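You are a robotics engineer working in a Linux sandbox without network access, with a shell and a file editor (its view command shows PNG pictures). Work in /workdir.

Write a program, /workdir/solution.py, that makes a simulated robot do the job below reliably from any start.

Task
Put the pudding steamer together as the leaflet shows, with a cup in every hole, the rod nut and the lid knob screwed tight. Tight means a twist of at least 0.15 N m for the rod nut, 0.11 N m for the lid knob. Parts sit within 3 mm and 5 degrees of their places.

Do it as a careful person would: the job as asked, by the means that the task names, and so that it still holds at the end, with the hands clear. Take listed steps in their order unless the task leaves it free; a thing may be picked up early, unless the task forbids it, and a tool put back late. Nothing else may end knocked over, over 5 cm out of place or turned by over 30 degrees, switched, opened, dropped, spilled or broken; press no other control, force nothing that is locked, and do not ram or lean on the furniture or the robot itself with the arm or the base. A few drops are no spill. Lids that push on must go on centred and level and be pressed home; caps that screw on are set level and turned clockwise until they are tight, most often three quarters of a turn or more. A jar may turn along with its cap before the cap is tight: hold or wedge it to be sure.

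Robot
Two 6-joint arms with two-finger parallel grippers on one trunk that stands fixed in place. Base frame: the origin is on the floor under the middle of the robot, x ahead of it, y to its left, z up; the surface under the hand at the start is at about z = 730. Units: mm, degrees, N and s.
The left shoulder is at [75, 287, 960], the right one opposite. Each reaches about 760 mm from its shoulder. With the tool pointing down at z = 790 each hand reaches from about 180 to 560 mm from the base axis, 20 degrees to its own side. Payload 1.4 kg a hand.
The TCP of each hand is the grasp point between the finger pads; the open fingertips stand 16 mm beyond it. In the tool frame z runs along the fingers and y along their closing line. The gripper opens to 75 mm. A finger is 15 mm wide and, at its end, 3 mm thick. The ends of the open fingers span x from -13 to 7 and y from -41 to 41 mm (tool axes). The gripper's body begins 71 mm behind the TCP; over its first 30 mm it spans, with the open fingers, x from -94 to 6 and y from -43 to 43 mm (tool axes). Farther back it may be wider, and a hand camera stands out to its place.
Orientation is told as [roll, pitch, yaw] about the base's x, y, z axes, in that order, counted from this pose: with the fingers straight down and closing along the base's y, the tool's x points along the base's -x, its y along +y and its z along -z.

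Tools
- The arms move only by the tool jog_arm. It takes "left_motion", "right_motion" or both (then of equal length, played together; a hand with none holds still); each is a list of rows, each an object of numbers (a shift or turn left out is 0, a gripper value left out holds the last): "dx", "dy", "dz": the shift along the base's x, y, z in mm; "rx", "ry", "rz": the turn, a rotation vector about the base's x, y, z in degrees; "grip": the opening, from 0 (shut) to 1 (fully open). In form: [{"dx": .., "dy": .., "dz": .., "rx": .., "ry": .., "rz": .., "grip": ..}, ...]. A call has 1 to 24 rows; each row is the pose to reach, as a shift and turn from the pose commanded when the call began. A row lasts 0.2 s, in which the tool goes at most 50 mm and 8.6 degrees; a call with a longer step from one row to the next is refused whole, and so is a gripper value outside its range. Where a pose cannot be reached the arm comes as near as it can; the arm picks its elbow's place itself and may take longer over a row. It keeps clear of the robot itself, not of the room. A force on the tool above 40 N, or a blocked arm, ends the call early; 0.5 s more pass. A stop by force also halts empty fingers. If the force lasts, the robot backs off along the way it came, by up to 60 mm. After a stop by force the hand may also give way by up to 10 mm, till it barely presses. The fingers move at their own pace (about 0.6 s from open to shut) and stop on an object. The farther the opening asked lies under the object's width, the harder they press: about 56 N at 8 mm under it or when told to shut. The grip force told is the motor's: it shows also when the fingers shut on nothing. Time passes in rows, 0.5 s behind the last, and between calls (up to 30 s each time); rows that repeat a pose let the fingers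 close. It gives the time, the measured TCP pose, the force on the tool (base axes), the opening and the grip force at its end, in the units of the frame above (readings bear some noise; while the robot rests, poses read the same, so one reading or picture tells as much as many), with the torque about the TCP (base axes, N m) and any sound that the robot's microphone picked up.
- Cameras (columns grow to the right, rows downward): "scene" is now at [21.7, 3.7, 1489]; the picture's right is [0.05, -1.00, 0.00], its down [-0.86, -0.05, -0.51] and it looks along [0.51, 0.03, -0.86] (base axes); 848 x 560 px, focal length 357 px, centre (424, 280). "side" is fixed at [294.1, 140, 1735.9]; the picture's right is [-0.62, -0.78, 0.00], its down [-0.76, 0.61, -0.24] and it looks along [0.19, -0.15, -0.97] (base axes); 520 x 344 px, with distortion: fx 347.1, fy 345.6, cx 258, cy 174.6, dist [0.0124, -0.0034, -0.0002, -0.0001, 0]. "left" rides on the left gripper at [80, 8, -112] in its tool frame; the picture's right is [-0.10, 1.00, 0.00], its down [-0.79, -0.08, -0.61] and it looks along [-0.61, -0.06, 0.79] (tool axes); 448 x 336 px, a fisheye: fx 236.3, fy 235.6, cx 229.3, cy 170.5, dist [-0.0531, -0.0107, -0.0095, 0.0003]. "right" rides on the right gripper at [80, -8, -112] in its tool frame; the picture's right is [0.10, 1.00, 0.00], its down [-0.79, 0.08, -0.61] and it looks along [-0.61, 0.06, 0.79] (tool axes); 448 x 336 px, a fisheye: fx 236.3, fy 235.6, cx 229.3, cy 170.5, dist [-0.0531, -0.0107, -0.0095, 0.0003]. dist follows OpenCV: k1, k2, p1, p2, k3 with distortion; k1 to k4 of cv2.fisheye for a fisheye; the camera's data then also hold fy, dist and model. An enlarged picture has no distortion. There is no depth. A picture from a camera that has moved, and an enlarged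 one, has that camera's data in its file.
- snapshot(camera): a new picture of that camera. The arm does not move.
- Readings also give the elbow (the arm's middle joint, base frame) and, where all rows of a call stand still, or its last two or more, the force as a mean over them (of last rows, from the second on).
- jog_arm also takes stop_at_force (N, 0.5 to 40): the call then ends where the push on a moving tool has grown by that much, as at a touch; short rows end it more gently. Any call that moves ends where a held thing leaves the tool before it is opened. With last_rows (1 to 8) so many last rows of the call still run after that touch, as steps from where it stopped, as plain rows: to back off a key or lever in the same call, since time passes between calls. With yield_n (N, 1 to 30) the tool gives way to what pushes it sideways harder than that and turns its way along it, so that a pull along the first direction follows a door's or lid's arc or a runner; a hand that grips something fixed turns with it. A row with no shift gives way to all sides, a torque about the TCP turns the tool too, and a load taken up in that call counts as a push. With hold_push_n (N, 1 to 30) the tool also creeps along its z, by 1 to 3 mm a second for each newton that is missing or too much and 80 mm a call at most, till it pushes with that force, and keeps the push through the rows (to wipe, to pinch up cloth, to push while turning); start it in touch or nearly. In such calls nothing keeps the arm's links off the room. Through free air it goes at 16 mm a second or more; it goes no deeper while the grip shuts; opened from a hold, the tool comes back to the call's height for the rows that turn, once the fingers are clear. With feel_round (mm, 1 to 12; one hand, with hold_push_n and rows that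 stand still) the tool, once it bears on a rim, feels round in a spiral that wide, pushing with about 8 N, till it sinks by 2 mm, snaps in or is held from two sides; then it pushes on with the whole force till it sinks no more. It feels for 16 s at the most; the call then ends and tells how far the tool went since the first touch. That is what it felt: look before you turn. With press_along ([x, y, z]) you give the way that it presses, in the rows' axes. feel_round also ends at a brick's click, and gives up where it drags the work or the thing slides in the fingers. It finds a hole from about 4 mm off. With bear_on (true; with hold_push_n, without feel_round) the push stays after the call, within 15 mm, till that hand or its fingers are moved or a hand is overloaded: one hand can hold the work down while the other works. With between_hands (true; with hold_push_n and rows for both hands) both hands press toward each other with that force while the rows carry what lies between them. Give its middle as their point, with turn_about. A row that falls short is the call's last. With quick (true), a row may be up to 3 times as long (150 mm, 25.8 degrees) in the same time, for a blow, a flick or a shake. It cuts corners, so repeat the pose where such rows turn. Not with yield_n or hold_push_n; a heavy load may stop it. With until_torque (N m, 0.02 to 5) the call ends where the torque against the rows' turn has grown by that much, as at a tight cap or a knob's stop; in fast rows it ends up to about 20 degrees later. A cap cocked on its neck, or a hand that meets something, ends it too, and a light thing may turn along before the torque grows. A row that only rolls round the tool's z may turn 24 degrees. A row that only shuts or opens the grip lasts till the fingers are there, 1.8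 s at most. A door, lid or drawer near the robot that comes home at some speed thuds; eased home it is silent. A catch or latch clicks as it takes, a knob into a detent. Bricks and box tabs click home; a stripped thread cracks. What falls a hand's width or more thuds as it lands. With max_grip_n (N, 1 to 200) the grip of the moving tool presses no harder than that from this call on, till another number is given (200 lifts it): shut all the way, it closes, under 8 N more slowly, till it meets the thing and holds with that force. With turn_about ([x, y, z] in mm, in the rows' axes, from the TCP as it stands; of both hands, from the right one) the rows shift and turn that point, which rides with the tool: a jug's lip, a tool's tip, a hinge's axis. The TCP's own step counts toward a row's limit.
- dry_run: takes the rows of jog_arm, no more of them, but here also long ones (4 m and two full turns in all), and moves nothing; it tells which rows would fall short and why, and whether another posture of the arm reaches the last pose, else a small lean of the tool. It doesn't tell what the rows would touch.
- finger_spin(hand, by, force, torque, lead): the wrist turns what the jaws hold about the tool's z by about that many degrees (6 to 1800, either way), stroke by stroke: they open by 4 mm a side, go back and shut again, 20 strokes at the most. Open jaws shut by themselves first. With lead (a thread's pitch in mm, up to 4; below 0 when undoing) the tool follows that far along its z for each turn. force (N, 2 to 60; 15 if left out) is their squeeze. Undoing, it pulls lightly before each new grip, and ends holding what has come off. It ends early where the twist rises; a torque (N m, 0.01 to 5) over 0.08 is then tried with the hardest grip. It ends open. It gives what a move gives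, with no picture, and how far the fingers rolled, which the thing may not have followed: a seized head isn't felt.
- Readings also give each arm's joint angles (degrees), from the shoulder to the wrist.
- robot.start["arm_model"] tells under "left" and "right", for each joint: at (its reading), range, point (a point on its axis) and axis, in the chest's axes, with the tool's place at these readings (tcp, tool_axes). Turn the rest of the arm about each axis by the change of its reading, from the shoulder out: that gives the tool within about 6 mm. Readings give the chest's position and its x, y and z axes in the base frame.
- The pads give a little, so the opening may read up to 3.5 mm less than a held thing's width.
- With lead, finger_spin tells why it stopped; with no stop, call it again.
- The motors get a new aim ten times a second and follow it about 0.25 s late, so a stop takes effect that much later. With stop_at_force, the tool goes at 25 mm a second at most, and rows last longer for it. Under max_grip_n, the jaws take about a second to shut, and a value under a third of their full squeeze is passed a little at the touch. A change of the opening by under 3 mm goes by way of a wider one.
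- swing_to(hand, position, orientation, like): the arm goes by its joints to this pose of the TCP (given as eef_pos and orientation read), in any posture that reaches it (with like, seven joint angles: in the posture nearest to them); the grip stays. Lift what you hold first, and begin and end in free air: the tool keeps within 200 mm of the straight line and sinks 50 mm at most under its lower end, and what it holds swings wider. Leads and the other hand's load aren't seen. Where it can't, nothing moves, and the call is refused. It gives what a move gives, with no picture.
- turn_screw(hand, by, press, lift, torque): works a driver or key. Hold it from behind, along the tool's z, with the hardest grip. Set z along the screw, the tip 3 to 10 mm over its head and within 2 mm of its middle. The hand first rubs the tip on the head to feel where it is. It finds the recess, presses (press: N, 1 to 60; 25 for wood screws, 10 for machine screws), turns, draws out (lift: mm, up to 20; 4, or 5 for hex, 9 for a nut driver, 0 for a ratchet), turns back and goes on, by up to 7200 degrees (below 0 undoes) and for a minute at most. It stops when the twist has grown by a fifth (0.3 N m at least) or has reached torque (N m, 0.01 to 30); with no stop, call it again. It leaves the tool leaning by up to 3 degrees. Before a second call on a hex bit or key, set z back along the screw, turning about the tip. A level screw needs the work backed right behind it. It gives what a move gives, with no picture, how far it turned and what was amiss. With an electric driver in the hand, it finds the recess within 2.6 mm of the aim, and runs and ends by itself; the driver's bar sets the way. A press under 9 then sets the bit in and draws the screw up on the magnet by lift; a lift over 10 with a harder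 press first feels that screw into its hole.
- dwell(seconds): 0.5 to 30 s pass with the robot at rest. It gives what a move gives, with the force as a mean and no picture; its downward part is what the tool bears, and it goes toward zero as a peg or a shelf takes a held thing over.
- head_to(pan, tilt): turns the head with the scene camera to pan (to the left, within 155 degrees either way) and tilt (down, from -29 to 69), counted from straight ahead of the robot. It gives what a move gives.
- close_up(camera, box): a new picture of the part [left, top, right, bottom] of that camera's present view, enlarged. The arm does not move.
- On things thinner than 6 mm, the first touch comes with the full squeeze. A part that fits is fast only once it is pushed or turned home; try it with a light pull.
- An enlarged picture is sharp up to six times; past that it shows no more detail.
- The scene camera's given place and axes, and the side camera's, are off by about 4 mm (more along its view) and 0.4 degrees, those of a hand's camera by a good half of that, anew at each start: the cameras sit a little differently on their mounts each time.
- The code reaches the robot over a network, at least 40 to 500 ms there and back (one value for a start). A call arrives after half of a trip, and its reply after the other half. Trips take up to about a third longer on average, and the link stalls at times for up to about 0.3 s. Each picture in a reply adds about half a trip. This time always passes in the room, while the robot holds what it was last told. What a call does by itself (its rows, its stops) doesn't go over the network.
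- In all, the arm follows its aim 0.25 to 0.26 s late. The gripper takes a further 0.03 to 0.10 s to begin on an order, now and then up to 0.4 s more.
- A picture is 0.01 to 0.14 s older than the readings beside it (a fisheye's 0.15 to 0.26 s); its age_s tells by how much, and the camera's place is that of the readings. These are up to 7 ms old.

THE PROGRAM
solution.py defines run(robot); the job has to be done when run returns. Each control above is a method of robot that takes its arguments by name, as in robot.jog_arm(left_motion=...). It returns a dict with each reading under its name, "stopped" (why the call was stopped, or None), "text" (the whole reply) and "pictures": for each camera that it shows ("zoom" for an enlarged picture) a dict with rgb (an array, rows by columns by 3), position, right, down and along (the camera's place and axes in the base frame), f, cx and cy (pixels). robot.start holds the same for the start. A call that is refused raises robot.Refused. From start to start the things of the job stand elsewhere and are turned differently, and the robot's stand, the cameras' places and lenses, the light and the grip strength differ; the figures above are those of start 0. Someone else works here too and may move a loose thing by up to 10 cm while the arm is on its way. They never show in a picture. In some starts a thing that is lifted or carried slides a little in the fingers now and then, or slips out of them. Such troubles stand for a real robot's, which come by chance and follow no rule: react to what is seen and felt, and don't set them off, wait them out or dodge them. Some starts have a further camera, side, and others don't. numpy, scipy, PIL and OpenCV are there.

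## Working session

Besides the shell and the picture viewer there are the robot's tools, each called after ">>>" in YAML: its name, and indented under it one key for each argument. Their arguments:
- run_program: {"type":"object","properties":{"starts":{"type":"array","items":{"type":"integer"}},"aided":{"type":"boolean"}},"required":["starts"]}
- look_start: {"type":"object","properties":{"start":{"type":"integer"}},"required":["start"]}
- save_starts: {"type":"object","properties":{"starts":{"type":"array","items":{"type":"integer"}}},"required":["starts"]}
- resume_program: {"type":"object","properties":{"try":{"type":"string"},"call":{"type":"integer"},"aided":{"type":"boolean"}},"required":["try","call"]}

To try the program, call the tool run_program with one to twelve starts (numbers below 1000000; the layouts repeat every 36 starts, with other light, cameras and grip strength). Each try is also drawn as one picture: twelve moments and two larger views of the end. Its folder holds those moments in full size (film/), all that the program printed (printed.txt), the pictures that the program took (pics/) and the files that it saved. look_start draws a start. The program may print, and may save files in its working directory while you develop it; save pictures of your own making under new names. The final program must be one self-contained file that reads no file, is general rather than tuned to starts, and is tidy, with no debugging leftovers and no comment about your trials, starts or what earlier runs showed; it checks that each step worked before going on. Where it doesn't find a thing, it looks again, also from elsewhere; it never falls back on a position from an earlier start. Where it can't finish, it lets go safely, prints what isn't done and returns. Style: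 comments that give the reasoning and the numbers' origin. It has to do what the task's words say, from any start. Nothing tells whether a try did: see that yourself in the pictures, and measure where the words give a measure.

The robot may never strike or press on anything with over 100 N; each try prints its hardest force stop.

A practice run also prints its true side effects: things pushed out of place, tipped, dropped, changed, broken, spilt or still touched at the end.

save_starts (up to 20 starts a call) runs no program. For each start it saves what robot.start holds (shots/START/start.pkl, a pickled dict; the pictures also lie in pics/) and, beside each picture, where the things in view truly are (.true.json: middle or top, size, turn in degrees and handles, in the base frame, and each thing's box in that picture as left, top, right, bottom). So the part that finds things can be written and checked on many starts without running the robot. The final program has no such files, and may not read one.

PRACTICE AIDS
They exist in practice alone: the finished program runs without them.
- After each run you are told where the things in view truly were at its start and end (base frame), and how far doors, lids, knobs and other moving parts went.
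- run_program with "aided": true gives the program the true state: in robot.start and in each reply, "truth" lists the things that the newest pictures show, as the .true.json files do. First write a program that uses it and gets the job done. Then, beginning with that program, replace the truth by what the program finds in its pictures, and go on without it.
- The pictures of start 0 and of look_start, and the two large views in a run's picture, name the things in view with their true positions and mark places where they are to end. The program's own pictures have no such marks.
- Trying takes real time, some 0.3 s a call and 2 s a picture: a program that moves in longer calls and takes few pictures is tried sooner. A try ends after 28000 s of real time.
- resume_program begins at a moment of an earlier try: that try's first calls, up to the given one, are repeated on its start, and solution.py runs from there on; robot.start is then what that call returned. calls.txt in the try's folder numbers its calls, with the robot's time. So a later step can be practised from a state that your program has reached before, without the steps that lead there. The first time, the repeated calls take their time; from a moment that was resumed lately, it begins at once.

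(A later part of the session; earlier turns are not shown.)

```bash
cd /workdir; cat src/s5_survey.py src/s6_scene.py
```

```text
# ======================================================================================
# Finding the parts with the head's camera. Colour tells where something lies, and the
# edges tell what it is and how it lies.
# ======================================================================================

TILE = np.array([212, 140])  # a part of the head's picture that comes back enlarged four times


def warmth(picture):
    """The logarithm of red over blue. Its differences do not depend on light or colour cast."""
    logs = np.log(cv2.GaussianBlur(picture.rgb.astype(np.float32), (0, 0), 1.0) + 3)
    return logs[..., 0] - logs[..., 2]


def level_grid(frame, near, far, half_width, spacing):
    """Points on a level rectangle that runs along a frame's x."""
    x, y = np.meshgrid(np.arange(near, far, spacing), np.arange(-half_width, half_width, spacing), indexing="ij")
    return carry(frame, np.dstack([x, y, 0 * x]))


def seen_at(picture, camera, image, points):
    """What an image of the picture's size shows at these points."""
    return sample(image, picture.project(carry(inverse(camera.pose), points)))


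def find_board(picture, camera):
    """The board is the one large blue thing on the table."""
    grid = level_grid(pose(place=(TABLE + BOARD_THICKNESS) * UP), 100, 1000, 700, 4.0)
    view = seen_at(picture, camera, warmth(picture), grid)
    blue = np.float32(view < np.percentile(view, 3) + 0.25)
    size = np.int32(BOARD_HALF[::-1] / 2)
    filled = 2 * cv2.boxFilter(blue, -1, tuple(size), normalize=False) - cv2.boxFilter(blue, -1, tuple(size + 16), normalize=False)
    board = Body(pose(place=grid[np.unravel_index(filled.argmax(), filled.shape)]), "board")
    fit = Fit([picture], camera, [board], [Freedom([board], [12, 12, 0, 0, 0, 3])]).search().refine()
    if fit.support(board) < 0.4:
        raise Trouble("the board is not in sight")
    board.pose = fit.pose_of(board)
    return board


def mosaic(link, wide, camera, points):
    """One enlarged picture that holds all these points, put together from close-ups of the head's picture."""
    pixels = wide.project(carry(inverse(camera.pose), points))
    size = np.array([wide.width, wide.height])
    count = np.minimum(np.ceil(np.ptp(pixels, axis=0) / TILE), size // TILE).astype(int)
    corner = np.clip((pixels.min(0) + pixels.max(0) - count * TILE) / 2, 0, size - count * TILE).astype(int)
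    tiles = []
    for row, column in np.ndindex(*count[::-1]):
        left, top = corner + TILE * [column, row]
        tile = link.close_up("scene", [left, top, left + TILE[0], top + TILE[1]])
        exposure = wide.rgb[top:top + TILE[1], left:left + TILE[0]].mean((0, 1)) / np.mean(tile["rgb"], (0, 1))
        tiles.append(dict(tile, rgb=tile["rgb"] * exposure))  # each close-up has an exposure of its own
    rgb = np.vstack([np.hstack([tile["rgb"] for tile in tiles[k:k + count[0]]]) for k in range(0, len(tiles), count[0])])
    return Picture(dict(tiles[0], rgb=rgb * 130 / rgb.mean()))  # as bright as the edges' thresholds expect


STOCK = {"pan": 1, "lid": 1, "footed tier": 1, "flat tier": 1, "cup": 6, "knob": 1, "tube": 1, "nut": 1}
LARGE = ("pan", "lid", "footed tier", "flat tier")
# The height of the face that shows as a patch of colour; steel walls only mirror what they stand on.
FACES = {"pan": 40, "lid": 62, "footed tier": 26, "flat tier": 2, "cup": 28, "knob": 22, "tube": 38, "nut": 14}
PERIODS = {"pan": 180, "footed tier": 120, "flat tier": 120}  # after this turn they look the same again
# How a small part may lean: first as it lies on its side, then as it does on the board's edge.
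LEANS = {"cup": (69, 180, 22, 45, 95), "knob": (70, 180, 90, 40), "tube": (90, 70), "nut": (90, 180, 50)}


def overlap(part, other):
    """Whether two parts that lie loose would be in each other."""
    smaller, larger = sorted((part, other), key=lambda body: body.shape.radius)
    near = length(part.middle() - other.middle()) < 0.7 * (part.shape.radius + other.shape.radius)
    return near or level_distance(smaller.middle(), larger.middle()) < larger.shape.radius or larger.distance(smaller.skin()) < -6


class Survey:
    """The search for parts in one picture. Screens are other things that hide some of the table."""

    def __init__(self, scene, picture, camera, known, screens=()):
        self.scene, self.picture, self.camera, self.known, self.screens = scene, picture, camera, list(known), list(screens)
        self.eye = camera.pose[:3, 3]
        self.grid = level_grid(scene.board.pose, -BOARD_HALF[0] - 85, BOARD_HALF[0] + 130, BOARD_HALF[1] + 110, 2.0)
        self.in_sight = picture.inside(picture.project(carry(inverse(camera.pose), self.grid)))
        for screen in screens:
            back = inverse(screen.pose)
            self.in_sight[self.in_sight] = ~screen.shape.hides(carry(back, self.grid[self.in_sight]), carry(back, self.eye))
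        warm = warmth(picture)
        warm -= np.median(seen_at(picture, camera, warm, self.grid)[self.in_sight & (scene.ground(self.grid) > TABLE)])
        # Against the board, grey things measure 0.17 to 0.6, the wood 0.86 and brass over 1.3. The opening
        # takes away the grey seam in which the board's blue and the wood's brown mix.
        grey = cv2.morphologyEx(np.float32((warm > 0.17) & (warm < 0.62)), cv2.MORPH_OPEN, np.ones((3, 3)))
        self.grey, self.brass = (seen_at(picture, camera, cv2.blur(mask, (3, 3)), self.grid) * self.in_sight
                                 for mask in (grey, np.float32(warm > 1.3)))
        for part in known:
            self.explain(part)

    def cover(self, part):
        """The cells of the grid that a part hides."""
        points = part.skin()
        points = self.eye + (points - self.eye) * (self.grid[0, 0, 2] - self.eye[2]) / (points[:, 2:] - self.eye[2])
        cells = (points - self.grid[0, 0]) @ self.scene.board.pose[:3, 1::-1] / 2
        mask = cv2.fillConvexPoly(np.zeros_like(self.grey), cv2.convexHull(np.int32(np.round(cells))), 1)
        return cv2.dilate(mask, np.ones((3, 3)))

    def explain(self, part):
        rest = 1 - self.cover(part)
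        self.grey, self.brass = self.grey * rest, self.brass * rest

    def clutter(self):
        """Points of the table beside the board that other things stand on: all that has not the hue of the wood in front of it."""
        logs = np.log(seen_at(self.picture, self.camera, cv2.blur(np.float32(self.picture.rgb), (5, 5)), self.grid) + 3)
        hue = logs - logs.mean(2, keepdims=True)
        other = np.float32(np.linalg.norm(hue - np.median(hue[10:30], axis=(0, 1)), axis=2) > 0.15)
        other *= abs(carry(inverse(self.scene.board.pose), self.grid)[..., 1]) > BOARD_HALF[1] + 12
        for part in self.known:
            other *= 1 - self.cover(part)
        return self.grid[::3, ::3][cv2.morphologyEx(other, cv2.MORPH_OPEN, np.ones((7, 7)))[::3, ::3] > 0]

    def patches(self, mask, radii):
        """The middles of round patches with these radii, the clearest first."""
        merit = np.zeros_like(mask)
        for radius in radii:
            reach = np.hypot(*np.mgrid[-radius - 6:radius + 7, -radius - 6:radius + 7]) * 2
            disc, halo = np.float32(reach < radius), np.float32((reach > 1.25 * radius + 2) & (reach < 1.25 * radius + 12))
            merit = np.maximum(merit, np.sqrt(radius) * cv2.filter2D(mask, -1, disc / disc.sum() - 1.2 * halo / halo.sum()))
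        for _ in range(14):
            cell = np.unravel_index(merit.argmax(), merit.shape)
            if merit[cell] < 0.6:
                return
            near = np.linalg.norm(self.grid - self.grid[cell], axis=2) < 1.2 * max(radii)
            merit[near] = 0
            yield self.grid[cell], near

    def settle(self, part):
        """Slide a part along the line of sight till it rests on what is under it."""
        sight = unit(part.middle() - self.eye)
        shifts = np.arange(-40, 60, 1.0)[:, None] * sight / -sight[2]
        skin = part.skin()
        points = skin[skin[:, 2] < skin[:, 2].min() + 14] + shifts[:, None]
        gaps = (points[..., 2] - self.scene.ground(points, -2.5)).min(1)
        first = np.argmax(gaps < 0.5)
        part.pose = shifted(part.pose, shifts[first] + max(gaps[first], -0.5) * sight / -sight[2])
        return part

    def guesses(self, name, point, lean):
        """A part with this lean, turned every way, its patch of colour on the line of sight through the point."""
        period = 360 if lean % 180 else PERIODS.get(name, 1)
        for way in range(0, period, 5 if name in LARGE else 15):
            axes, middle = rz(way) @ ry(lean), SHAPES[name].height / 2
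            face = middle * axes[:, 2] + (FACES[name] - middle) * abs(axes[2, 2]) * UP
            yield self.settle(Body(pose(axes, point - face), name))

    def fit(self, part, doubt, picture=None):
        near = [other for other in self.known if length(other.place() - part.place()) < 200]
        return Fit([picture or self.picture], self.camera, [part], [Freedom([part], doubt, part.middle())], near + self.screens + [self.scene.board])

    def adjust(self, part, picture=None):
        """Bring a part that is placed within a few mm onto its edges. Returns the share of them that it meets."""
        # On the board's edge, the footed tier may tip as soon as a foot is over it, another large part once its middle is.
        may_tip = part.name == "footed tier" or (part.name in LARGE and self.scene.ground(part.place(), -8) == TABLE)
        upright = abs(part.pose[2, 2]) > 0.999 and not (may_tip and np.ptp(self.scene.ground(part.skin())) > 0)
        lean = 0 if upright else 7
        for search in (True, False):
            fit = self.fit(part, [2.5, 2.5, 0, lean, lean, 6 if part.name in PERIODS else lean], picture)
            fit = (fit.search() if search else fit).refine()
            part.pose = fit.pose_of(part)
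            self.settle(part)
        part.doubt = np.array([1, 1, 0.3 + lean / 7, 0.2 + lean / 2, 0.2 + lean / 2, 1 + lean / 2])
        return fit.support(part) * min(1, fit.count(part) / 50)  # a few points in sight prove nothing

    def oddness(self, part):
        """How much speaks against a part's lying this way: parts mostly stand, and lean only on the board's edge."""
        odd = 0.25 * any(length(part.middle() - place) < 20 for name, place in self.scene.ruled_out if name == part.name)
        odd += 0.12 * (abs(carry(inverse(self.scene.board.pose), part.middle())[1]) > BOARD_HALF[1] + 45)  # among other things
        if part.pose[2, 2] > 0.9999:
            return odd + 0.2 * (part.place()[2] - self.scene.ground(part.place()) > 4)
        if part.name in LARGE:
            return odd + 0.06
        if min(abs(lean_of(part.pose) - lean) for lean in LEANS[part.name][:2]) < 8:
            return odd + 0.06
        base = 2 * part.shape.outline[1, 0]  # with one side of this on the board, it leans the least
        propped = np.ptp(self.scene.ground(part.skin())) > 0 and lean_of(part.pose) > np.degrees(np.arcsin(BOARD_THICKNESS / base)) - 4
        return odd + (0.06 if propped else 0.3)

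    def ranked(self, name, point, lean, reach):
        """Guesses near a point by how well they meet the coarse edges, each at its two best places."""
        steps = np.array(list(itertools.product(np.arange(-reach, reach + 1, 3.0 if name in LARGE else 1.5), repeat=2)))
        found = []
        for part in self.guesses(name, point, lean):
            fit = self.fit(part, [1, 1, 0, 0, 0, 0])
            fit.draw()
            scores = fit.score(steps, 3 if name in LARGE else 2, 0.3) * min(1, fit.count(part) / 40)
            for _ in range(2):
                best = scores.argmax()
                found.append((scores[best], Body(shifted(part.pose, [*steps[best], 0]), name)))
                scores[np.linalg.norm(steps - steps[best], axis=1) < 3.5] = 0
        return sorted(found, key=lambda entry: -entry[0])

    def recognise(self, names, point, patch):
        """The part that best explains a patch of colour, and how well. Only a fit to the fine edges
        can tell the parts and their leans apart."""
        found = []
        for name in names:
            for lean in (0, *LEANS.get(name, ())):
                for _, part in self.ranked(name, point, lean, 24 if name in LARGE else 12)[:3]:
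                    support = self.adjust(part)
                    left_over = (patch * (1 - self.cover(part))).sum() / (patch.sum() + 10)
                    found.append((support - left_over - self.oddness(part), part))
        return max(found, key=lambda entry: entry[0])

    def candidates(self, names, colour, radii, wanted):
        """What patches of colour may be; then, by edges alone, upright parts that are still wanted."""
        for point, near in self.patches(getattr(self, colour), radii):
            missing, patch = [name for name in names if name in wanted], getattr(self, colour) * near
            if missing and patch.sum() > 5:
                yield self.recognise(missing, point, patch)
        for name in names:
            if name in wanted and name not in PERIODS:
                found = [self.ranked(name, point, 0, 24)[0] for point in self.grid[12::24, 12::24][self.in_sight[12::24, 12::24]]]
                for _, part in sorted(found, key=lambda entry: -entry[0])[:12]:
                    yield self.adjust(part) - self.oddness(part) - 0.05, part

    def confirm(self, part):
        """Whether a part still lies where it did."""
        seen = Body(part.pose, part.name)
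        if self.adjust(seen) - self.oddness(seen) < 0.6:
            return False
        self.accept(seen, [part.name], [])
        return True

    def search(self, wanted, enlarge=None):
        """Look for these parts, the large ones first, as they may hide the others. Returns those found.
        In an enlarged picture a part meets 60 to 95 % of its edges, and other things rarely half of them.
        A plain picture cannot tell them apart, so enlarge then has to give an enlarged one of each candidate."""
        found, wanted = [], list(wanted)
        for group in ((LARGE, "grey", (70,)), (("nut",), "brass", (11,)), (("cup", "knob", "tube"), "grey", (8, 15, 24))):
            doubtful = []
            for merit, part in self.candidates(*group, wanted):
                if enlarge and merit > 0.45:
                    merit = self.adjust(part, enlarge(part)) - self.oddness(part) - 0.1 if self.fits_in(part, wanted) else 0
                if merit > 0.65:
                    self.accept(part, wanted, found)
                elif merit > 0.45:
                    doubtful.append((merit, part))
            for _, part in sorted(doubtful, key=lambda entry: -entry[0]):
                self.accept(part, wanted, found)
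        return found

    def fits_in(self, part, wanted):
        return part.name in wanted and not any(overlap(part, other) for other in self.known)

    def accept(self, part, wanted, found):
        if self.fits_in(part, wanted):
            wanted.remove(part.name)
            found.append(part)
            self.known.append(part)
            self.explain(part)
# ======================================================================================
# What is known of the table: where each part lies, and which seats have been filled.
# ======================================================================================

# The leaflet's steps in order: a part, the part that carries it, and where its underside rests on that one.
# A cup hangs in its hole by its shoulder, which is 19.8 mm above its bottom.
LEAFLET = ([("footed tier", "pan", (0, 0, 2.4))] + [("cup", "footed tier", (*hole, 25.7 - 19.8)) for hole in HOLES]
           + [("tube", "footed tier", (0, 0, 25.7)), ("flat tier", "footed tier", (0, 0, 65.7))]
           + [("cup", "flat tier", (*hole, 2.2 - 19.8)) for hole in HOLES]
           + [("nut", "footed tier", (0, 0, 81.7)), ("lid", "pan", (0, 0, 34)), ("knob", "lid", (0, 0, 87.6))])

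# Where a part is pinched (the height on its axis, its width there) and with how many N. The fingertips stay
# 1 to 2 mm above the plate under the flat tier's hub, the dome under the lid's stud, and the plate round a
# cup in its hole. Gates are the narrow places on its way down: their height over the seat, and the play there.
Handling = namedtuple("Handling", "height width squeeze gates")
HANDLING = {"footed tier": Handling(80, 8, 200, [(45, 4), (8, 1.5)]), "cup": Handling(31, 50, 15, [(20, 2)]),
            "tube": Handling(27, 16, 20, [(67.7, 0.8)]), "flat tier": Handling(12, 16, 200, [(27.7, 0.8)]),
            "nut": Handling(12, 24.5, 25, [(11.7, 0.6)]), "lid": Handling(96.5, 6, 200, [(68, 3), (11.3, 1)]),
            "knob": Handling(18, 32, 25, [(10.4, 0.6)])}

# A threaded part's pitch, the push that keeps it on the thread, and the twist asked for. Whatever carries it turns
# along in the pan once it is tight, so the hand pins that down: each N of firm push holds about 0.01 N m.
Thread = namedtuple("Thread", "pitch push firm_push twist")
THREADS = {"nut": Thread(1.25, 4, 23, 0.15), "knob": Thread(1.0, 3, 17, 0.11)}


def yaw_of(part):
    return heading(part.pose[:3, 0])


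class Seat:
    """The place of one part in the steamer."""

    def __init__(self, scene, name, base, point):
        self.scene, self.name, self.base, self.point = scene, name, base, point
        self.part, self.done = None, False  # a threaded part is in its seat before that step is done

    def place(self):
        return carry(self.scene.one(self.base).pose, self.point)

    def target(self):
        """Where to aim. The flat tier turns at a touch, so a cup aimed a little beside its hole brings it back
        into line with the tier below: 1.5 degrees ahead of that, as the nut will drag it by so much."""
        base, angle = self.scene.one(self.base), 0
        if self.base == "flat tier":
            angle = np.clip(wrap(yaw_of(self.scene.one("footed tier")) + 1.5 - yaw_of(base), 120), -3, 3)
        return carry(base.pose @ pose(rz(angle)), self.point)

    def yaws(self):
        """The turns that the part may have, if any matter: the leaflet shows the tiers' holes over each other."""
        return yaw_of(self.scene.one(self.base)) + np.array([0, 120, 240]) if self.name == "flat tier" else None

    def fill(self, part):
        """Note a part as fitted if it sits level here; a threaded one need only be on its thread."""
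        handling, threaded = HANDLING[self.name], self.name in THREADS
        off = part.place(handling.height) - self.place() - handling.height * UP
        if length(off[:2]) > 4.5 or off[2] > (handling.gates[0][0] - 1 if threaded else 3) or lean_of(part.pose) > 4:
            return False
        # The pan leaves the footed tier and the lid some play; everything else is centred by what carries it.
        part.pose = pose(rz(yaw_of(part)), self.place() + off * [self.base == "pan", self.base == "pan", threaded])
        part.doubt, self.part, self.done = KNOWN, part, not threaded
        return True

    def vacate(self):
        self.part, self.done = None, False


class Scene:
    def __init__(self, link):
        self.link, self.camera, self.board = link, None, None
        self.parts = []  # all that are at rest; a part in the fingers is not among them
        self.clutter = None  # where other things stand beside the board
        self.seats = [Seat(self, *step) for step in LEAFLET]
        self.ruled_out = []  # names and places of parts that the head seemed to see, and a hand did not
        self.last_held = None  # the name of the part that was picked up last

    def one(self, name):
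        for part in self.parts:
            if part.name == name:
                return part
        raise Trouble(f"the {name} has not been found")

    def load_of(self, base):
        """A part with all that has been fitted to it."""
        return [base] + [rider for seat in self.seats if seat.part and seat.base == base.name for rider in self.load_of(seat.part)]

    def move_load(self, base, frame):
        """Give a part this pose; what is fitted to it goes along."""
        change = frame @ np.linalg.inv(base.pose)
        for part in self.load_of(base):
            part.pose = change @ part.pose

    def stack(self):
        return [rider for part in self.parts if part.name == "pan" for rider in self.load_of(part)]

    def loose(self):
        stack = self.stack()
        return [part for part in self.parts if part not in stack]

    def play(self, scale=1.0):
        """How the pan and the parts in it may have slid and turned at a touch. What is hidden is taken to have stayed:
        of the tiers, only the upper one shows its turn, and the nut ties the lower one to it."""
        fitted = {part.name for part in self.stack()}
        doubts = {"pan": (1, 0), "lid": (1, 0)} if "lid" in fitted else {"pan": (1, 0), "footed tier": (1.5, 2.2)}
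        if "flat tier" in fitted and "nut" not in fitted:
            doubts.update({"footed tier": (1.5, 0), "flat tier": (0, 2.2)})
        handles = [Freedom([pan], [0, 0, 0, 0, 0, scale]) for pan in self.stack()[:1]]  # they show the pan's turn only roughly
        return [Freedom(self.load_of(self.one(name)), scale * np.array([shift, shift, 0, 0, 0, angle]))
                for name, (shift, angle) in doubts.items() if name in fitted] + handles

    def in_pan(self, part):
        pan = self.one("pan")
        return bool(level_distance(part.middle(), pan.place()) < pan.shape.radius)

    # ---- room ----

    def ground(self, points, margin=1.0):
        """The height of what lies under these points: the board, the table, or nothing in front of it."""
        local = carry(inverse(self.board.pose), points)
        on_board = (abs(local[..., :2]) < BOARD_HALF + margin).all(-1)
        return np.where(on_board, TABLE + BOARD_THICKNESS, np.where(local[..., 0] < -BOARD_HALF[0] - 85, 0, TABLE))

    @staticmethod
    def room_at_robot(points):
        """How near points come to the robot itself, as dry_run and the pictures tell it: a shelf, the trunk and two posts."""
        x, y, z = points.T
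        return min(np.maximum(x - 170, z - 860).min(), x.min() - 115, np.hypot(x - 60, abs(y) - 300).min() - 70)

    def distance(self, points, spare=()):
        """How near points come to anything. The surfaces' heights are known best, and count 2 mm farther."""
        least = min((points[:, 2] - self.ground(points)).min() + 2, self.room_at_robot(points))
        return min([least] + [part.distance(points) for part in [self.board] + self.parts if part not in spare])

    def room_beside(self, points):
        """How near points come to the things beside the board. Their height is not seen; a tray's or a pile of cloth's is taken."""
        return np.maximum(self.clutter.query(points[:, :2], distance_upper_bound=20)[0] - 3, points[:, 2] - TABLE - 52).min()

    def highest(self, start, end, reach):
        """The top of the highest thing within reach of the way from start to end."""
        way = np.linspace(start[:2], end[:2], 20)
        return max([TABLE + 60] + [part.skin()[:, 2].max() for part in self.parts
                                   if np.linalg.norm(way - part.middle()[:2], axis=1).min() < reach + part.shape.radius])

    # ---- looking with the head ----

    def head_picture(self):
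        """An enlarged picture of the board and its surroundings. The first one also tells how the camera really leans."""
        wide = Picture(self.link.snapshot("scene"))
        camera = self.camera or Body(wide.pose)
        board = find_board(wide, camera)
        region = [level_grid(shifted(board.pose, height * UP), -260, 200, 380, 20.0).reshape(-1, 3) for height in (-12, 80)]
        picture = mosaic(self.link, wide, camera, np.concatenate(region))
        freedoms = [Freedom([board], [3, 3, 0, 0, 0, 0.5])] + ([] if self.camera else [Freedom([camera], [0, 0, 5, 0.4, 0.4, 0])])
        fit = Fit([picture], camera, [board], freedoms).search().refine()
        board.pose, camera.pose = fit.pose_of(board), fit.pose_of(camera)
        self.board, self.camera = board, camera
        return picture

    def find_turn(self, pictures, camera, doubt):
        """Find how the tiers have turned in the pan: they turn along with the nut once it is tight."""
        tier = self.one("footed tier")
        pivot, trials = tier.place(), []
        for angle in range(-110, 10, 5):
            parts = [Body(turned(part.pose, rz(angle), pivot), part.name) for part in self.load_of(tier)]
            fit = Fit(pictures, camera, parts, [Freedom(parts, [doubt, doubt, 0, 0, 0, 2])], [self.one("pan")]).search().refine((3, 2))
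            trials.append((sum(fit.support(part) * fit.count(part) for part in parts), angle + 2 * fit.state[-1]))
        self.move_load(tier, turned(tier.pose, rz(max(trials)[1]), pivot))

    def follow_stack(self, picture):
        """Bring the pan and what is in it up to date. Returns the seats in which the part is no longer seen."""
        stack, pan = self.stack(), self.one("pan")
        if Fit([picture], self.camera, stack, self.play(2.5)).search().refine().support(pan) < 0.5:
            for found in Survey(self, picture, self.camera, []).search(["pan"]):
                self.move_load(pan, pose(rz(yaw_of(pan) + wrap(yaw_of(found) - yaw_of(pan), 180)), found.place()))
        if any(part.name == "nut" for part in stack) and not any(part.name == "lid" for part in stack):
            self.find_turn([picture], self.camera, 2.5)
        fit = Fit([picture], self.camera, stack, self.play(2.5), minor=[Freedom([part], part.doubt) for part in stack]).search().refine()
        for part in stack:
            part.pose = fit.pose_of(part, minor=False)
        return [seat for seat in self.seats if seat.part and len(self.load_of(seat.part)) == 1
                and fit.count(seat.part) > 60 and fit.support(seat.part) < 0.3]

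    def search_stack(self, picture, name, everywhere):
        """Look for a part that has come to rest on the steamer: level or askew in an empty seat, or else anywhere on top.
        A part in a seat meets over 70 % of its edges, and an empty seat under 60 %."""
        stack, pan = self.stack(), self.one("pan")

        def tried(frame, doubt):
            part = Body(frame, name)
            fit = Fit([picture], self.camera, [part], [Freedom([part], doubt, part.middle())], stack).search().refine()
            part.pose, part.doubt = fit.pose_of(part), np.array([1.5, 1.5, 1.5, 2, 2, 2])
            return fit.support(part) * min(1, fit.count(part) / 60), part

        found = [(0, None, None)]
        for seat in self.seats:
            if seat.name == name and not seat.part and any(part.name == seat.base for part in stack):
                for yaw, rise in itertools.product(range(0, PERIODS.get(name, 1), 15), np.arange(0, HANDLING[name].gates[0][0] + 5, 7)):
                    frame = pose(rz(yaw), seat.place() + rise * UP)
                    merit, part = tried(frame, [1, 1, 3, 0, 0, 5 * (name in PERIODS)])
                    found += [(merit + 0.08, part, seat), (*tried(frame, [4, 4, 3, 8, 8, 5 * (name in PERIODS)]), seat)]
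        if everywhere and name in LEANS:
            guesses = []
            for point, lean in itertools.product(level_grid(pan.pose, -60, 61, 60.5, 20.0).reshape(-1, 3), (0, *LEANS[name][:3])):
                for way in range(0, 360 if lean % 180 else 1, 30):
                    part = Body(resting(SHAPES[name], rz(way) @ ry(lean), point), name)
                    while min(other.distance(part.skin()) for other in stack) < -1:
                        part.pose = shifted(part.pose, 4 * UP)
                    fit = Fit([picture], self.camera, [part], [Freedom([part], [5, 5, 0, 0, 0, 0])], stack)
                    fit.draw()
                    guesses.append((fit.score(RANDOM.uniform(-2, 2, (80, 2)), 3, 0.3).max() * min(1, fit.count(part) / 60), part.pose))
            for _, frame in sorted(guesses, key=lambda entry: -entry[0])[:25]:
                merit, part = tried(frame, [6, 6, 3, 12, 12, 12])
                found.append((merit - 0.05, part, None))
        merit, part, seat = max(found, key=lambda entry: entry[0])
        if merit > (0.6 if everywhere else 0.72) and not any(level_distance(part.middle(), place) < 10 for _, place in self.ruled_out):
            self.parts.append(part)
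            if seat:
                seat.fill(part)

    def missing(self, held=()):
        names = [part.name for part in self.parts + list(held)]
        return [name for name, count in STOCK.items() for _ in range(count - names.count(name))]

    def survey(self, held):
        """Find all parts anew but those that are held; the arms must be out of the head's view."""
        picture = self.head_picture()
        doubted = self.follow_stack(picture) if self.stack() else []
        survey = Survey(self, picture, self.camera, self.stack())
        for part in self.loose():
            survey.confirm(part)
        self.parts = list(survey.known)
        if self.last_held in self.missing(held) and self.stack():
            self.search_stack(picture, self.last_held, everywhere=False)
        for part in survey.search(self.missing(held) + [seat.name for seat in doubted]):
            if part.name not in self.missing(held):  # one too many: it has been knocked out of its seat
                seat = next(seat for seat in doubted if seat.part and seat.name == part.name)
                self.parts.remove(seat.part)
                seat.vacate()
            self.parts.append(part)
        self.clutter = KDTree(survey.clutter()[:, :2])
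        if self.last_held in self.missing(held) and self.stack():
            self.search_stack(picture, self.last_held, everywhere=True)
```

```bash
cd /workdir; cat src/s7_planner.py src/s9_job.py
```

```text
# ======================================================================================
# Planning: which arm pinches a part, from which side, and by way of which spot if it
# lies on its side or cannot go straight to its seat.
# ======================================================================================

PINCH = np.array([1.0, 0.0, 9.0])  # the middle of the pads' ends, in the tool's axes; they reach 8 mm deeper

HOVER = 25.0  # from this height over the first gate, the camera sees past the held part
RUN_UP = 12.0  # a travel ends this far above the place where the hand is to land
FIRST_TURN = 90.0  # a threaded part is turned this far before it is first let go

# A way to take a part: its pose in the tool's axes and, on a detour, where it is let go and how it then rests.
Move = namedtuple("Move", "cost arm hold goal rest", defaults=(None, None))


def cheapest(options, *checks):
    """Options, given with a cost, in the order of their full cost. Each check adds to it, and runs only when it matters."""
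    heap = [(cost, index, 0, option) for index, (cost, option) in enumerate(options)]
    heapq.heapify(heap)
    while heap and heap[0][0] < np.inf:
        cost, index, passed, option = heapq.heappop(heap)
        if passed == len(checks):
            yield cost, option
        else:
            heapq.heappush(heap, (cost + checks[passed](option), index, passed + 1, option))


def standing(part):
    return lean_of(part.pose) < 45


def way_off(part):
    """The way along which the fingers come and go: the part's own axis, unless it lies on its side."""
    axis = part.pose[:3, 2]
    return axis * np.sign(axis[2]) if abs(axis[2]) > 0.7 else UP


def pinching(point, axes):
    return pose(axes, point - axes @ PINCH)


def headroom(part, tool):
    """How far the fingers must be drawn back from this pose to clear the part's top by 8 mm."""
    return (part.skin() @ way_off(part)).max() - carry(tool, PINCH) @ way_off(part) + 16


def upright_pitch(hold):
    """The tool's pitch at which a part that is held like this stands upright."""
    return np.degrees(np.arctan2(-hold[0, 2], -hold[2, 2]))


def wide_opening(name):
    return min(HANDLING[name].width + 16, 66)


def narrow_opening(name):
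    return HANDLING[name].width + 8


class Planner:
    def __init__(self, scene, arms):
        self.scene, self.arms = scene, arms
        self.attempt, self.failures = None, []  # the last grip as (arm, part's name, tool's axes), and those that ended in trouble
        self.movable = ["nut", "knob"]  # what may still be moved out of the pan's way

    def strain(self, arm, tool, opening, rise, way=UP, spare=(), reserve=True):
        """The cost of a pose and of the way down to it: none with 5 mm of room, endless without room or out of reach.
        A plan keeps some of both in reserve, as the part will sit a little differently in the fingers."""
        top = shifted(tool, rise * way)
        if not arm.reaches(tool, top, margin=3 if reserve else 0.5):
            return np.inf
        points = carry(tool, Gripper(opening).points())
        points = np.concatenate([points + height * way for height in (0, 12, 30)])
        room = self.scene.distance(points, spare)
        if room <= (0 if reserve else -3):
            return np.inf
        stretched = not arm.reaches(shifted(top, 10 * unit(top[:3, 3] - arm.shoulder)), margin=5)
        return 2 * max(0, 5 - room) + 3 * np.clip(5 - self.scene.room_beside(points), 0, 5) + 4 * stretched + 5 * self.blind(arm, tool)

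    def blind(self, arm, tool):
        """Whether the robot's own shelf hides what is between the fingers from the hand's camera."""
        return self.scene.room_at_robot(carry(tool, np.linspace(arm.mount[:3, 3], [25, 0, 16], 30))) < 2

    def distrust(self, arm, name, axes):
        """The cost of a grip's being like those that ended in trouble, so that the next try goes another way."""
        return sum(1 + 3 * np.exp(-(length(turn_of(axes @ failed.T)) / 25) ** 2)
                   for *which, failed in self.failures if which == [arm, name])

    @staticmethod
    def awkwardness(arm, point, yaw, pitch):
        """An arm is surest near its shoulder, with its hand pointing away from it and a little forward."""
        return abs(pitch - 12) / 8 + abs(wrap(yaw - heading(point - arm.shoulder))) / 30 + level_distance(point, arm.shoulder) / 200

    def grips(self, part, *checks, rise=0):
        """The ways to pinch a part, the easiest first, as (cost, (arm, hold))."""
        lean, way, height = lean_of(part.pose), way_off(part), HANDLING[part.name].height + rise
        lying = 45 <= lean <= 135
        if lean >= 45:  # on its side or on its head, a part is pinched farther from its top
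            height = min(height, part.shape.height - (4.5 if lying else 10))
        options = []
        for arm, pitch, lift in itertools.product(self.arms, range(-35, 56, 5), (0, 3)):
            if lying:
                yaws = heading(part.pose[:3, 2]) + np.array([0, 180])
            else:
                yaws = heading(part.place() - arm.shoulder) + np.arange(-105, 106, 15)
            for yaw in yaws:
                tool = pinching(part.place(height) + lift * way, swing(UP, way) @ tool_axes(yaw, pitch))
                cost = self.awkwardness(arm, part.place(), yaw, pitch) + lift + self.distrust(arm, part.name, tool[:3, :3])
                options.append((cost, (arm, inverse(tool) @ part.pose)))

        def strain(option):
            tool = part.pose @ inverse(option[1])
            return self.strain(option[0], tool, wide_opening(part.name), max(35, headroom(part, tool) + RUN_UP), way, [part])

        return cheapest(options, strain, *checks)

    def delivery(self, arm, hold, seat, spare=(), reserve=True):
        """The cost of bringing a part that is held like this to its seat, and the turn it should have there."""
        place, sweep = seat.place(), FIRST_TURN * (seat.name in THREADS)
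        ahead = heading(place - arm.shoulder) - heading(inverse(hold)[:3, 1]) + 90 + sweep / 2  # the tool then points outward
        yaws = ahead + np.arange(-90, 91, 15) if seat.yaws() is None else seat.yaws()

        def strain(yaw):
            first, last = (pose(rz(angle), place) @ inverse(hold) for angle in (yaw, yaw - sweep))
            if not arm.reaches(last, shifted(last, 46 * UP), margin=3 if reserve else 0.5):
                return np.inf
            return self.strain(arm, first, narrow_opening(seat.name), HANDLING[seat.name].gates[0][0] + HOVER + RUN_UP, UP, spare, reserve)

        # Beyond 40 degrees of pitch the camera sees a small part edge-on, and can hardly tell how far away it is.
        edge_on = 2 * max(0, upright_pitch(hold) - 40) * (seat.name in THREADS)
        return next(cheapest([(edge_on + abs(wrap(yaw - ahead)) / 30, yaw) for yaw in yaws], strain), (np.inf, None))

    def direct(self, part, seat):
        """The best move straight to the seat, or None."""
        known = {}

        def delivery(option):
            arm, hold = option
            key = (arm, *np.round(hold[:3, 2:] if seat.yaws() is None else hold, 2).ravel())  # a round part's turn is all one
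            if key not in known:
                known[key] = self.delivery(arm, hold, seat, [part])[0] + level_distance(seat.place(), arm.shoulder) / 200
            return known[key]

        return next((Move(cost, *option) for cost, option in self.grips(part, delivery)), None) if standing(part) else None

    def spots(self, arm, name, spare, reserved=()):
        """Free places on the board for a part, well apart, each with a cost: they should be roomy and handy for the arm."""
        radius, others = SHAPES[name].radius, [self.scene.board, *reserved] + [part for part in self.scene.parts if part not in spare]
        margin = min(radius + 25, 70)
        options, found = [], []
        for point in level_grid(self.scene.board.pose, margin - BOARD_HALF[0], BOARD_HALF[0] - margin, BOARD_HALF[1] - margin, 20.0).reshape(-1, 3):
            rim = point + [radius * toward(angle) + height * UP for angle in range(0, 360, 30) for height in (5, 24)]
            room = min(part.distance(np.r_[rim, [point + 5 * UP]]) for part in others)
            if room > 12:
                options.append((abs(level_distance(point, arm.shoulder) - 400) / 50 + max(0, 45 - room) / 10, point))
        for cost, point in cheapest(options):
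            if all(level_distance(point, other) > 50 for _, other in found):
                found.append((cost, point))
        return found[:12]

    def set_downs(self, arm, name, hold, spots, lying, spare=()):
        """Ways to put a held part down, upright or on its side, the easiest first.
        Let go at up to half its tipping angle, a small part rocks upright."""
        shape = SHAPES[name]
        upright = upright_pitch(hold)
        tipping = np.degrees(np.arctan2(shape.outline[1, 0], 0.55 * shape.height))
        leans = [] if lying else [(0, 0)]
        if name in LEANS:
            leans += [(LEANS[name][0], 0), (95, 3)] if lying else [(tipping / 4, 1), (tipping / 2, 2)]
        options = []
        for (lean, extra), (cost, spot), aside in itertools.product(leans, spots, range(-90, 91, 30)):
            yaw, pitch = heading(spot - arm.shoulder) + aside, upright - np.sign(upright) * lean
            if -40 < pitch < 56:
                final = upright - np.sign(upright) * LEANS[name][0] if lying else upright
                goal, rest = (resting(shape, tool_axes(yaw, angle) @ hold[:3, :3], spot) for angle in (pitch, final))
                options.append((cost + extra + self.awkwardness(arm, spot, yaw, pitch), (goal, rest)))

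        def strain(option):
            return self.strain(arm, option[0] @ inverse(hold), wide_opening(name), 45, spare=spare)

        return (Move(cost, arm, hold, *option) for cost, option in cheapest(options, strain))

    def detour(self, part, seat, steps=1):
        """The first of so many moves that end with the part upright on a spot from which it can go to its seat, or None."""
        spots = {arm: self.spots(arm, part.name, [part]) for arm in self.arms}

        def moves(cost, arm, hold):
            return (move._replace(cost=cost + move.cost) for move in self.set_downs(arm, part.name, hold, spots[arm], steps > 1, [part]))

        start, tried = part.pose, set()
        try:
            for move in heapq.merge(*(moves(cost, *option) for cost, option in self.grips(part)), key=lambda move: move.cost):
                key = tuple(np.round(move.rest[:3, 2:], 1).ravel())
                if key not in tried:
                    tried.add(key)
                    part.pose = move.rest
                    onward = self.detour(part, seat, steps - 1) if steps > 1 else self.direct(part, seat)
                    part.pose = start
                    if onward:
                        return move._replace(cost=move.cost + onward.cost)
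                    if len(tried) > 8:
                        break
        finally:
            part.pose = start
        return None

    def choose(self, seat):
        """The part to take next for a seat, and how. One that has got into the pan is in the way, and goes first."""
        parts = [part for part in self.scene.loose() if part.name == seat.name]
        if not parts:
            raise Trouble(f"a {seat.name} has not been found")
        parts = [part for part in parts if self.scene.in_pan(part)] or parts
        moves = [(move, part) for part in parts for move in [self.direct(part, seat)] if move]
        for steps, part in itertools.product((1, 2), sorted(parts, key=lambda part: lean_of(part.pose))):
            if any(move.cost < 20 * steps for move, _ in moves):  # each set-down on a detour adds about this much
                break
            moves += [(move, part) for move in [self.detour(part, seat, steps)] if move]
        if not moves:
            self.scene.ruled_out += [(part.name, part.middle()) for part in parts]  # perhaps it is a mirage
            raise Trouble(f"no arm can bring the {seat.name} to its seat")
        return min(moves, key=lambda entry: entry[0].cost)

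    def strokes(self, part):
        """The arm, the pitch and the half of the sweep for turning a threaded part. The farther the hand leans, the less it can push."""
        point = part.place(HANDLING[part.name].height)

        def strain(option):
            arm, pitch, half = option
            tools = [pinching(point, tool_axes(heading(point - arm.shoulder) + aside, pitch)) for aside in np.linspace(-half, half, 5)]
            cost = max(self.strain(arm, tool, wide_opening(part.name), 42, spare=[part]) for tool in tools)
            if cost < np.inf:
                cost += max(0, 0.9 * THREADS[part.name].firm_push - arm.most_push(arm.joints_for(tools[3])))
            return cost + self.distrust(arm, part.name, tools[-1][:3, :3])

        options = [((70 - half) / 8 + abs(pitch - 12) / 8 + level_distance(point, arm.shoulder) / 200, (arm, pitch, half))
                   for arm, pitch, half in itertools.product(self.arms, range(0, 51, 5), range(70, 20, -10))]
        for _, option in cheapest(options, strain):
            return option
        raise Trouble(f"no arm can turn the {part.name}")

    def in_way(self, shift):
        """What the pan would come within 12 mm of, if it slid so far."""
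        pan = self.scene.one("pan")
        body = np.r_[pan.skin(), carry(pan.pose, pan.shape.edges[:, PLACE])]
        points = np.concatenate([body + share * shift for share in np.linspace(0, 1, 2 + int(length(shift) / 8))])
        return [part for part in [self.scene.board] + self.scene.loose() if part.distance(points) < min(12, part.distance(body) - 1)]

    def pull(self):
        """How far to slide the pan so that it is handy for both arms. Beyond 540 mm from its shoulder a hand has to
        lean so far forward that it hardly gets over the pan's rim, and cannot push hard. Cups in the way will soon
        be gone; the nut and the knob are wanted last, so it may pay to move them."""
        pan, board = self.scene.one("pan"), self.scene.board

        def cost(shift):
            near, far = sorted(level_distance(pan.place() + shift, arm.shoulder) for arm in self.arms)
            return max(0, near - 510) + 0.3 * max(0, far - 560) + 0.1 * length(shift) + 15 * (length(shift) > 0)

        def hindrance(shift):
            if length(shift) and (abs(carry(inverse(board.pose), pan.place() + shift)[:2]) > BOARD_HALF - 60).any():
                return np.inf
            return sum(20 if part.name in self.movable else np.inf for part in self.in_way(shift))

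        shifts = [np.array([x, y, 0.0]) for x in range(-240, 1, 10) for y in range(-150, 151, 10)]
        return next(cheapest([(cost(shift), shift) for shift in shifts], hindrance))[1]

    def clearing(self, part, shift):
        """A move that takes a part out of the pan's way. Each part gets only one."""
        self.movable.remove(part.name)
        way = [Body(shifted(self.scene.one("pan").pose, share * shift), "pan") for share in (0.25, 0.5, 0.75, 1)]
        spots = {arm: self.spots(arm, part.name, [part], way) for arm in self.arms}
        for lying, (_, (arm, hold)) in itertools.product((False, True), itertools.islice(self.grips(part), 20)):
            for move in self.set_downs(arm, part.name, hold, spots[arm], lying, [part]):
                return move
        raise Trouble(f"the {part.name} cannot be moved out of the pan's way")
# ======================================================================================
# The job: the leaflet's steps, one after the other, with a fresh look after any trouble.
# ======================================================================================

MOST_TRIES = 12  # moves in a row that get the job no further; a seat takes three at most if all goes well
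MOST_PULLS = 8


class Job:
    def __init__(self, robot):
        self.link = Link(robot)
        self.scene = Scene(self.link)
        self.hands = Hands(self.link, self.scene)
        self.pulls, self.sure = 0, False

    def left_to_do(self):
        return [seat for seat in self.scene.seats if not seat.done]

    def clear_hands(self):
        for arm in self.hands.arms:
            self.hands.loosen(arm)
            self.hands.park(arm)

    def take_stock(self):
        """Find everything anew, and empty the hands."""
        scene, hands = self.scene, self.hands
        self.clear_hands()
        if scene.camera is None:
            self.link.call("head_to", pan=0, tilt=55)
        scene.survey([arm.held for arm in hands.arms if arm.held])
        for arm in hands.arms:
            hands.put_aside(arm)
            if not arm.calibrated:
                hands.calibrate(arm)
        hands.look_round()
        self.sure = True

    def draw_near(self):
        hands, planner = self.hands, self.hands.planner
        while self.pulls < MOST_PULLS and length(pull := planner.pull()):
            self.pulls += 1
            for part in planner.in_way(pull):
                move = planner.clearing(part, pull)
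                hands.pick(part, move)
                hands.set_down(move)
            if not planner.in_way(pull):
                hands.pull_pan(pull)

    def step(self, seat):
        """Do the next thing that a seat needs."""
        hands = self.hands
        if seat.part:
            hands.screw(seat)
            return
        clear = not any(map(self.scene.in_pan, self.scene.loose()))
        if clear and seat.name not in ("footed tier", "knob"):  # the tiers stand in the open pan, and can be pinched
            self.draw_near()
            if seat.name == "lid":  # turning the nut has pushed the tiers about in the pan, and the lid will hide them
                hands.inspect_stack()
            hands.centre_tiers(OFF_CENTRE + (seat.name != "lid"))
        move, part = hands.planner.choose(seat)
        hands.pick(part, move)
        if seat.name == "lid" and not clear:  # it has come to rest askew, and may have pushed the tiers
            hands.put_aside(move.arm)
        elif move.goal is None:
            hands.put(move.arm, seat)
        else:
            hands.set_down(move)

    def give_up(self):
        """Put down what is still held, and draw the hands back."""
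        for arm in self.hands.arms:
            for deed in (self.hands.loosen, self.hands.put_aside, self.hands.let_go_if_low, self.hands.park):
                try:
                    deed(arm)
                except Trouble as trouble:
                    print(f"While clearing the {arm.name} hand: {trouble}.")
        print("Not done: " + (", ".join(seat.name for seat in self.left_to_do()) or "the last check") + ".")

    def run(self):
        planner, tries, least_left = self.hands.planner, 0, len(LEAFLET)
        while tries < MOST_TRIES:
            try:
                if not self.sure or not self.left_to_do():
                    self.take_stock()
                if not self.left_to_do():
                    print("The steamer is put together.")
                    return
                self.step(self.left_to_do()[0])
            except Trouble as trouble:
                print(f"Setback: {trouble}.")
                self.sure = False
                planner.failures += [planner.attempt] if planner.attempt else []
            tries, planner.attempt = tries + 1, None
            if len(self.left_to_do()) < least_left:
                tries, least_left, planner.failures = 0, len(self.left_to_do()), []
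        self.give_up()


def run(robot):
    Job(robot).run()
```

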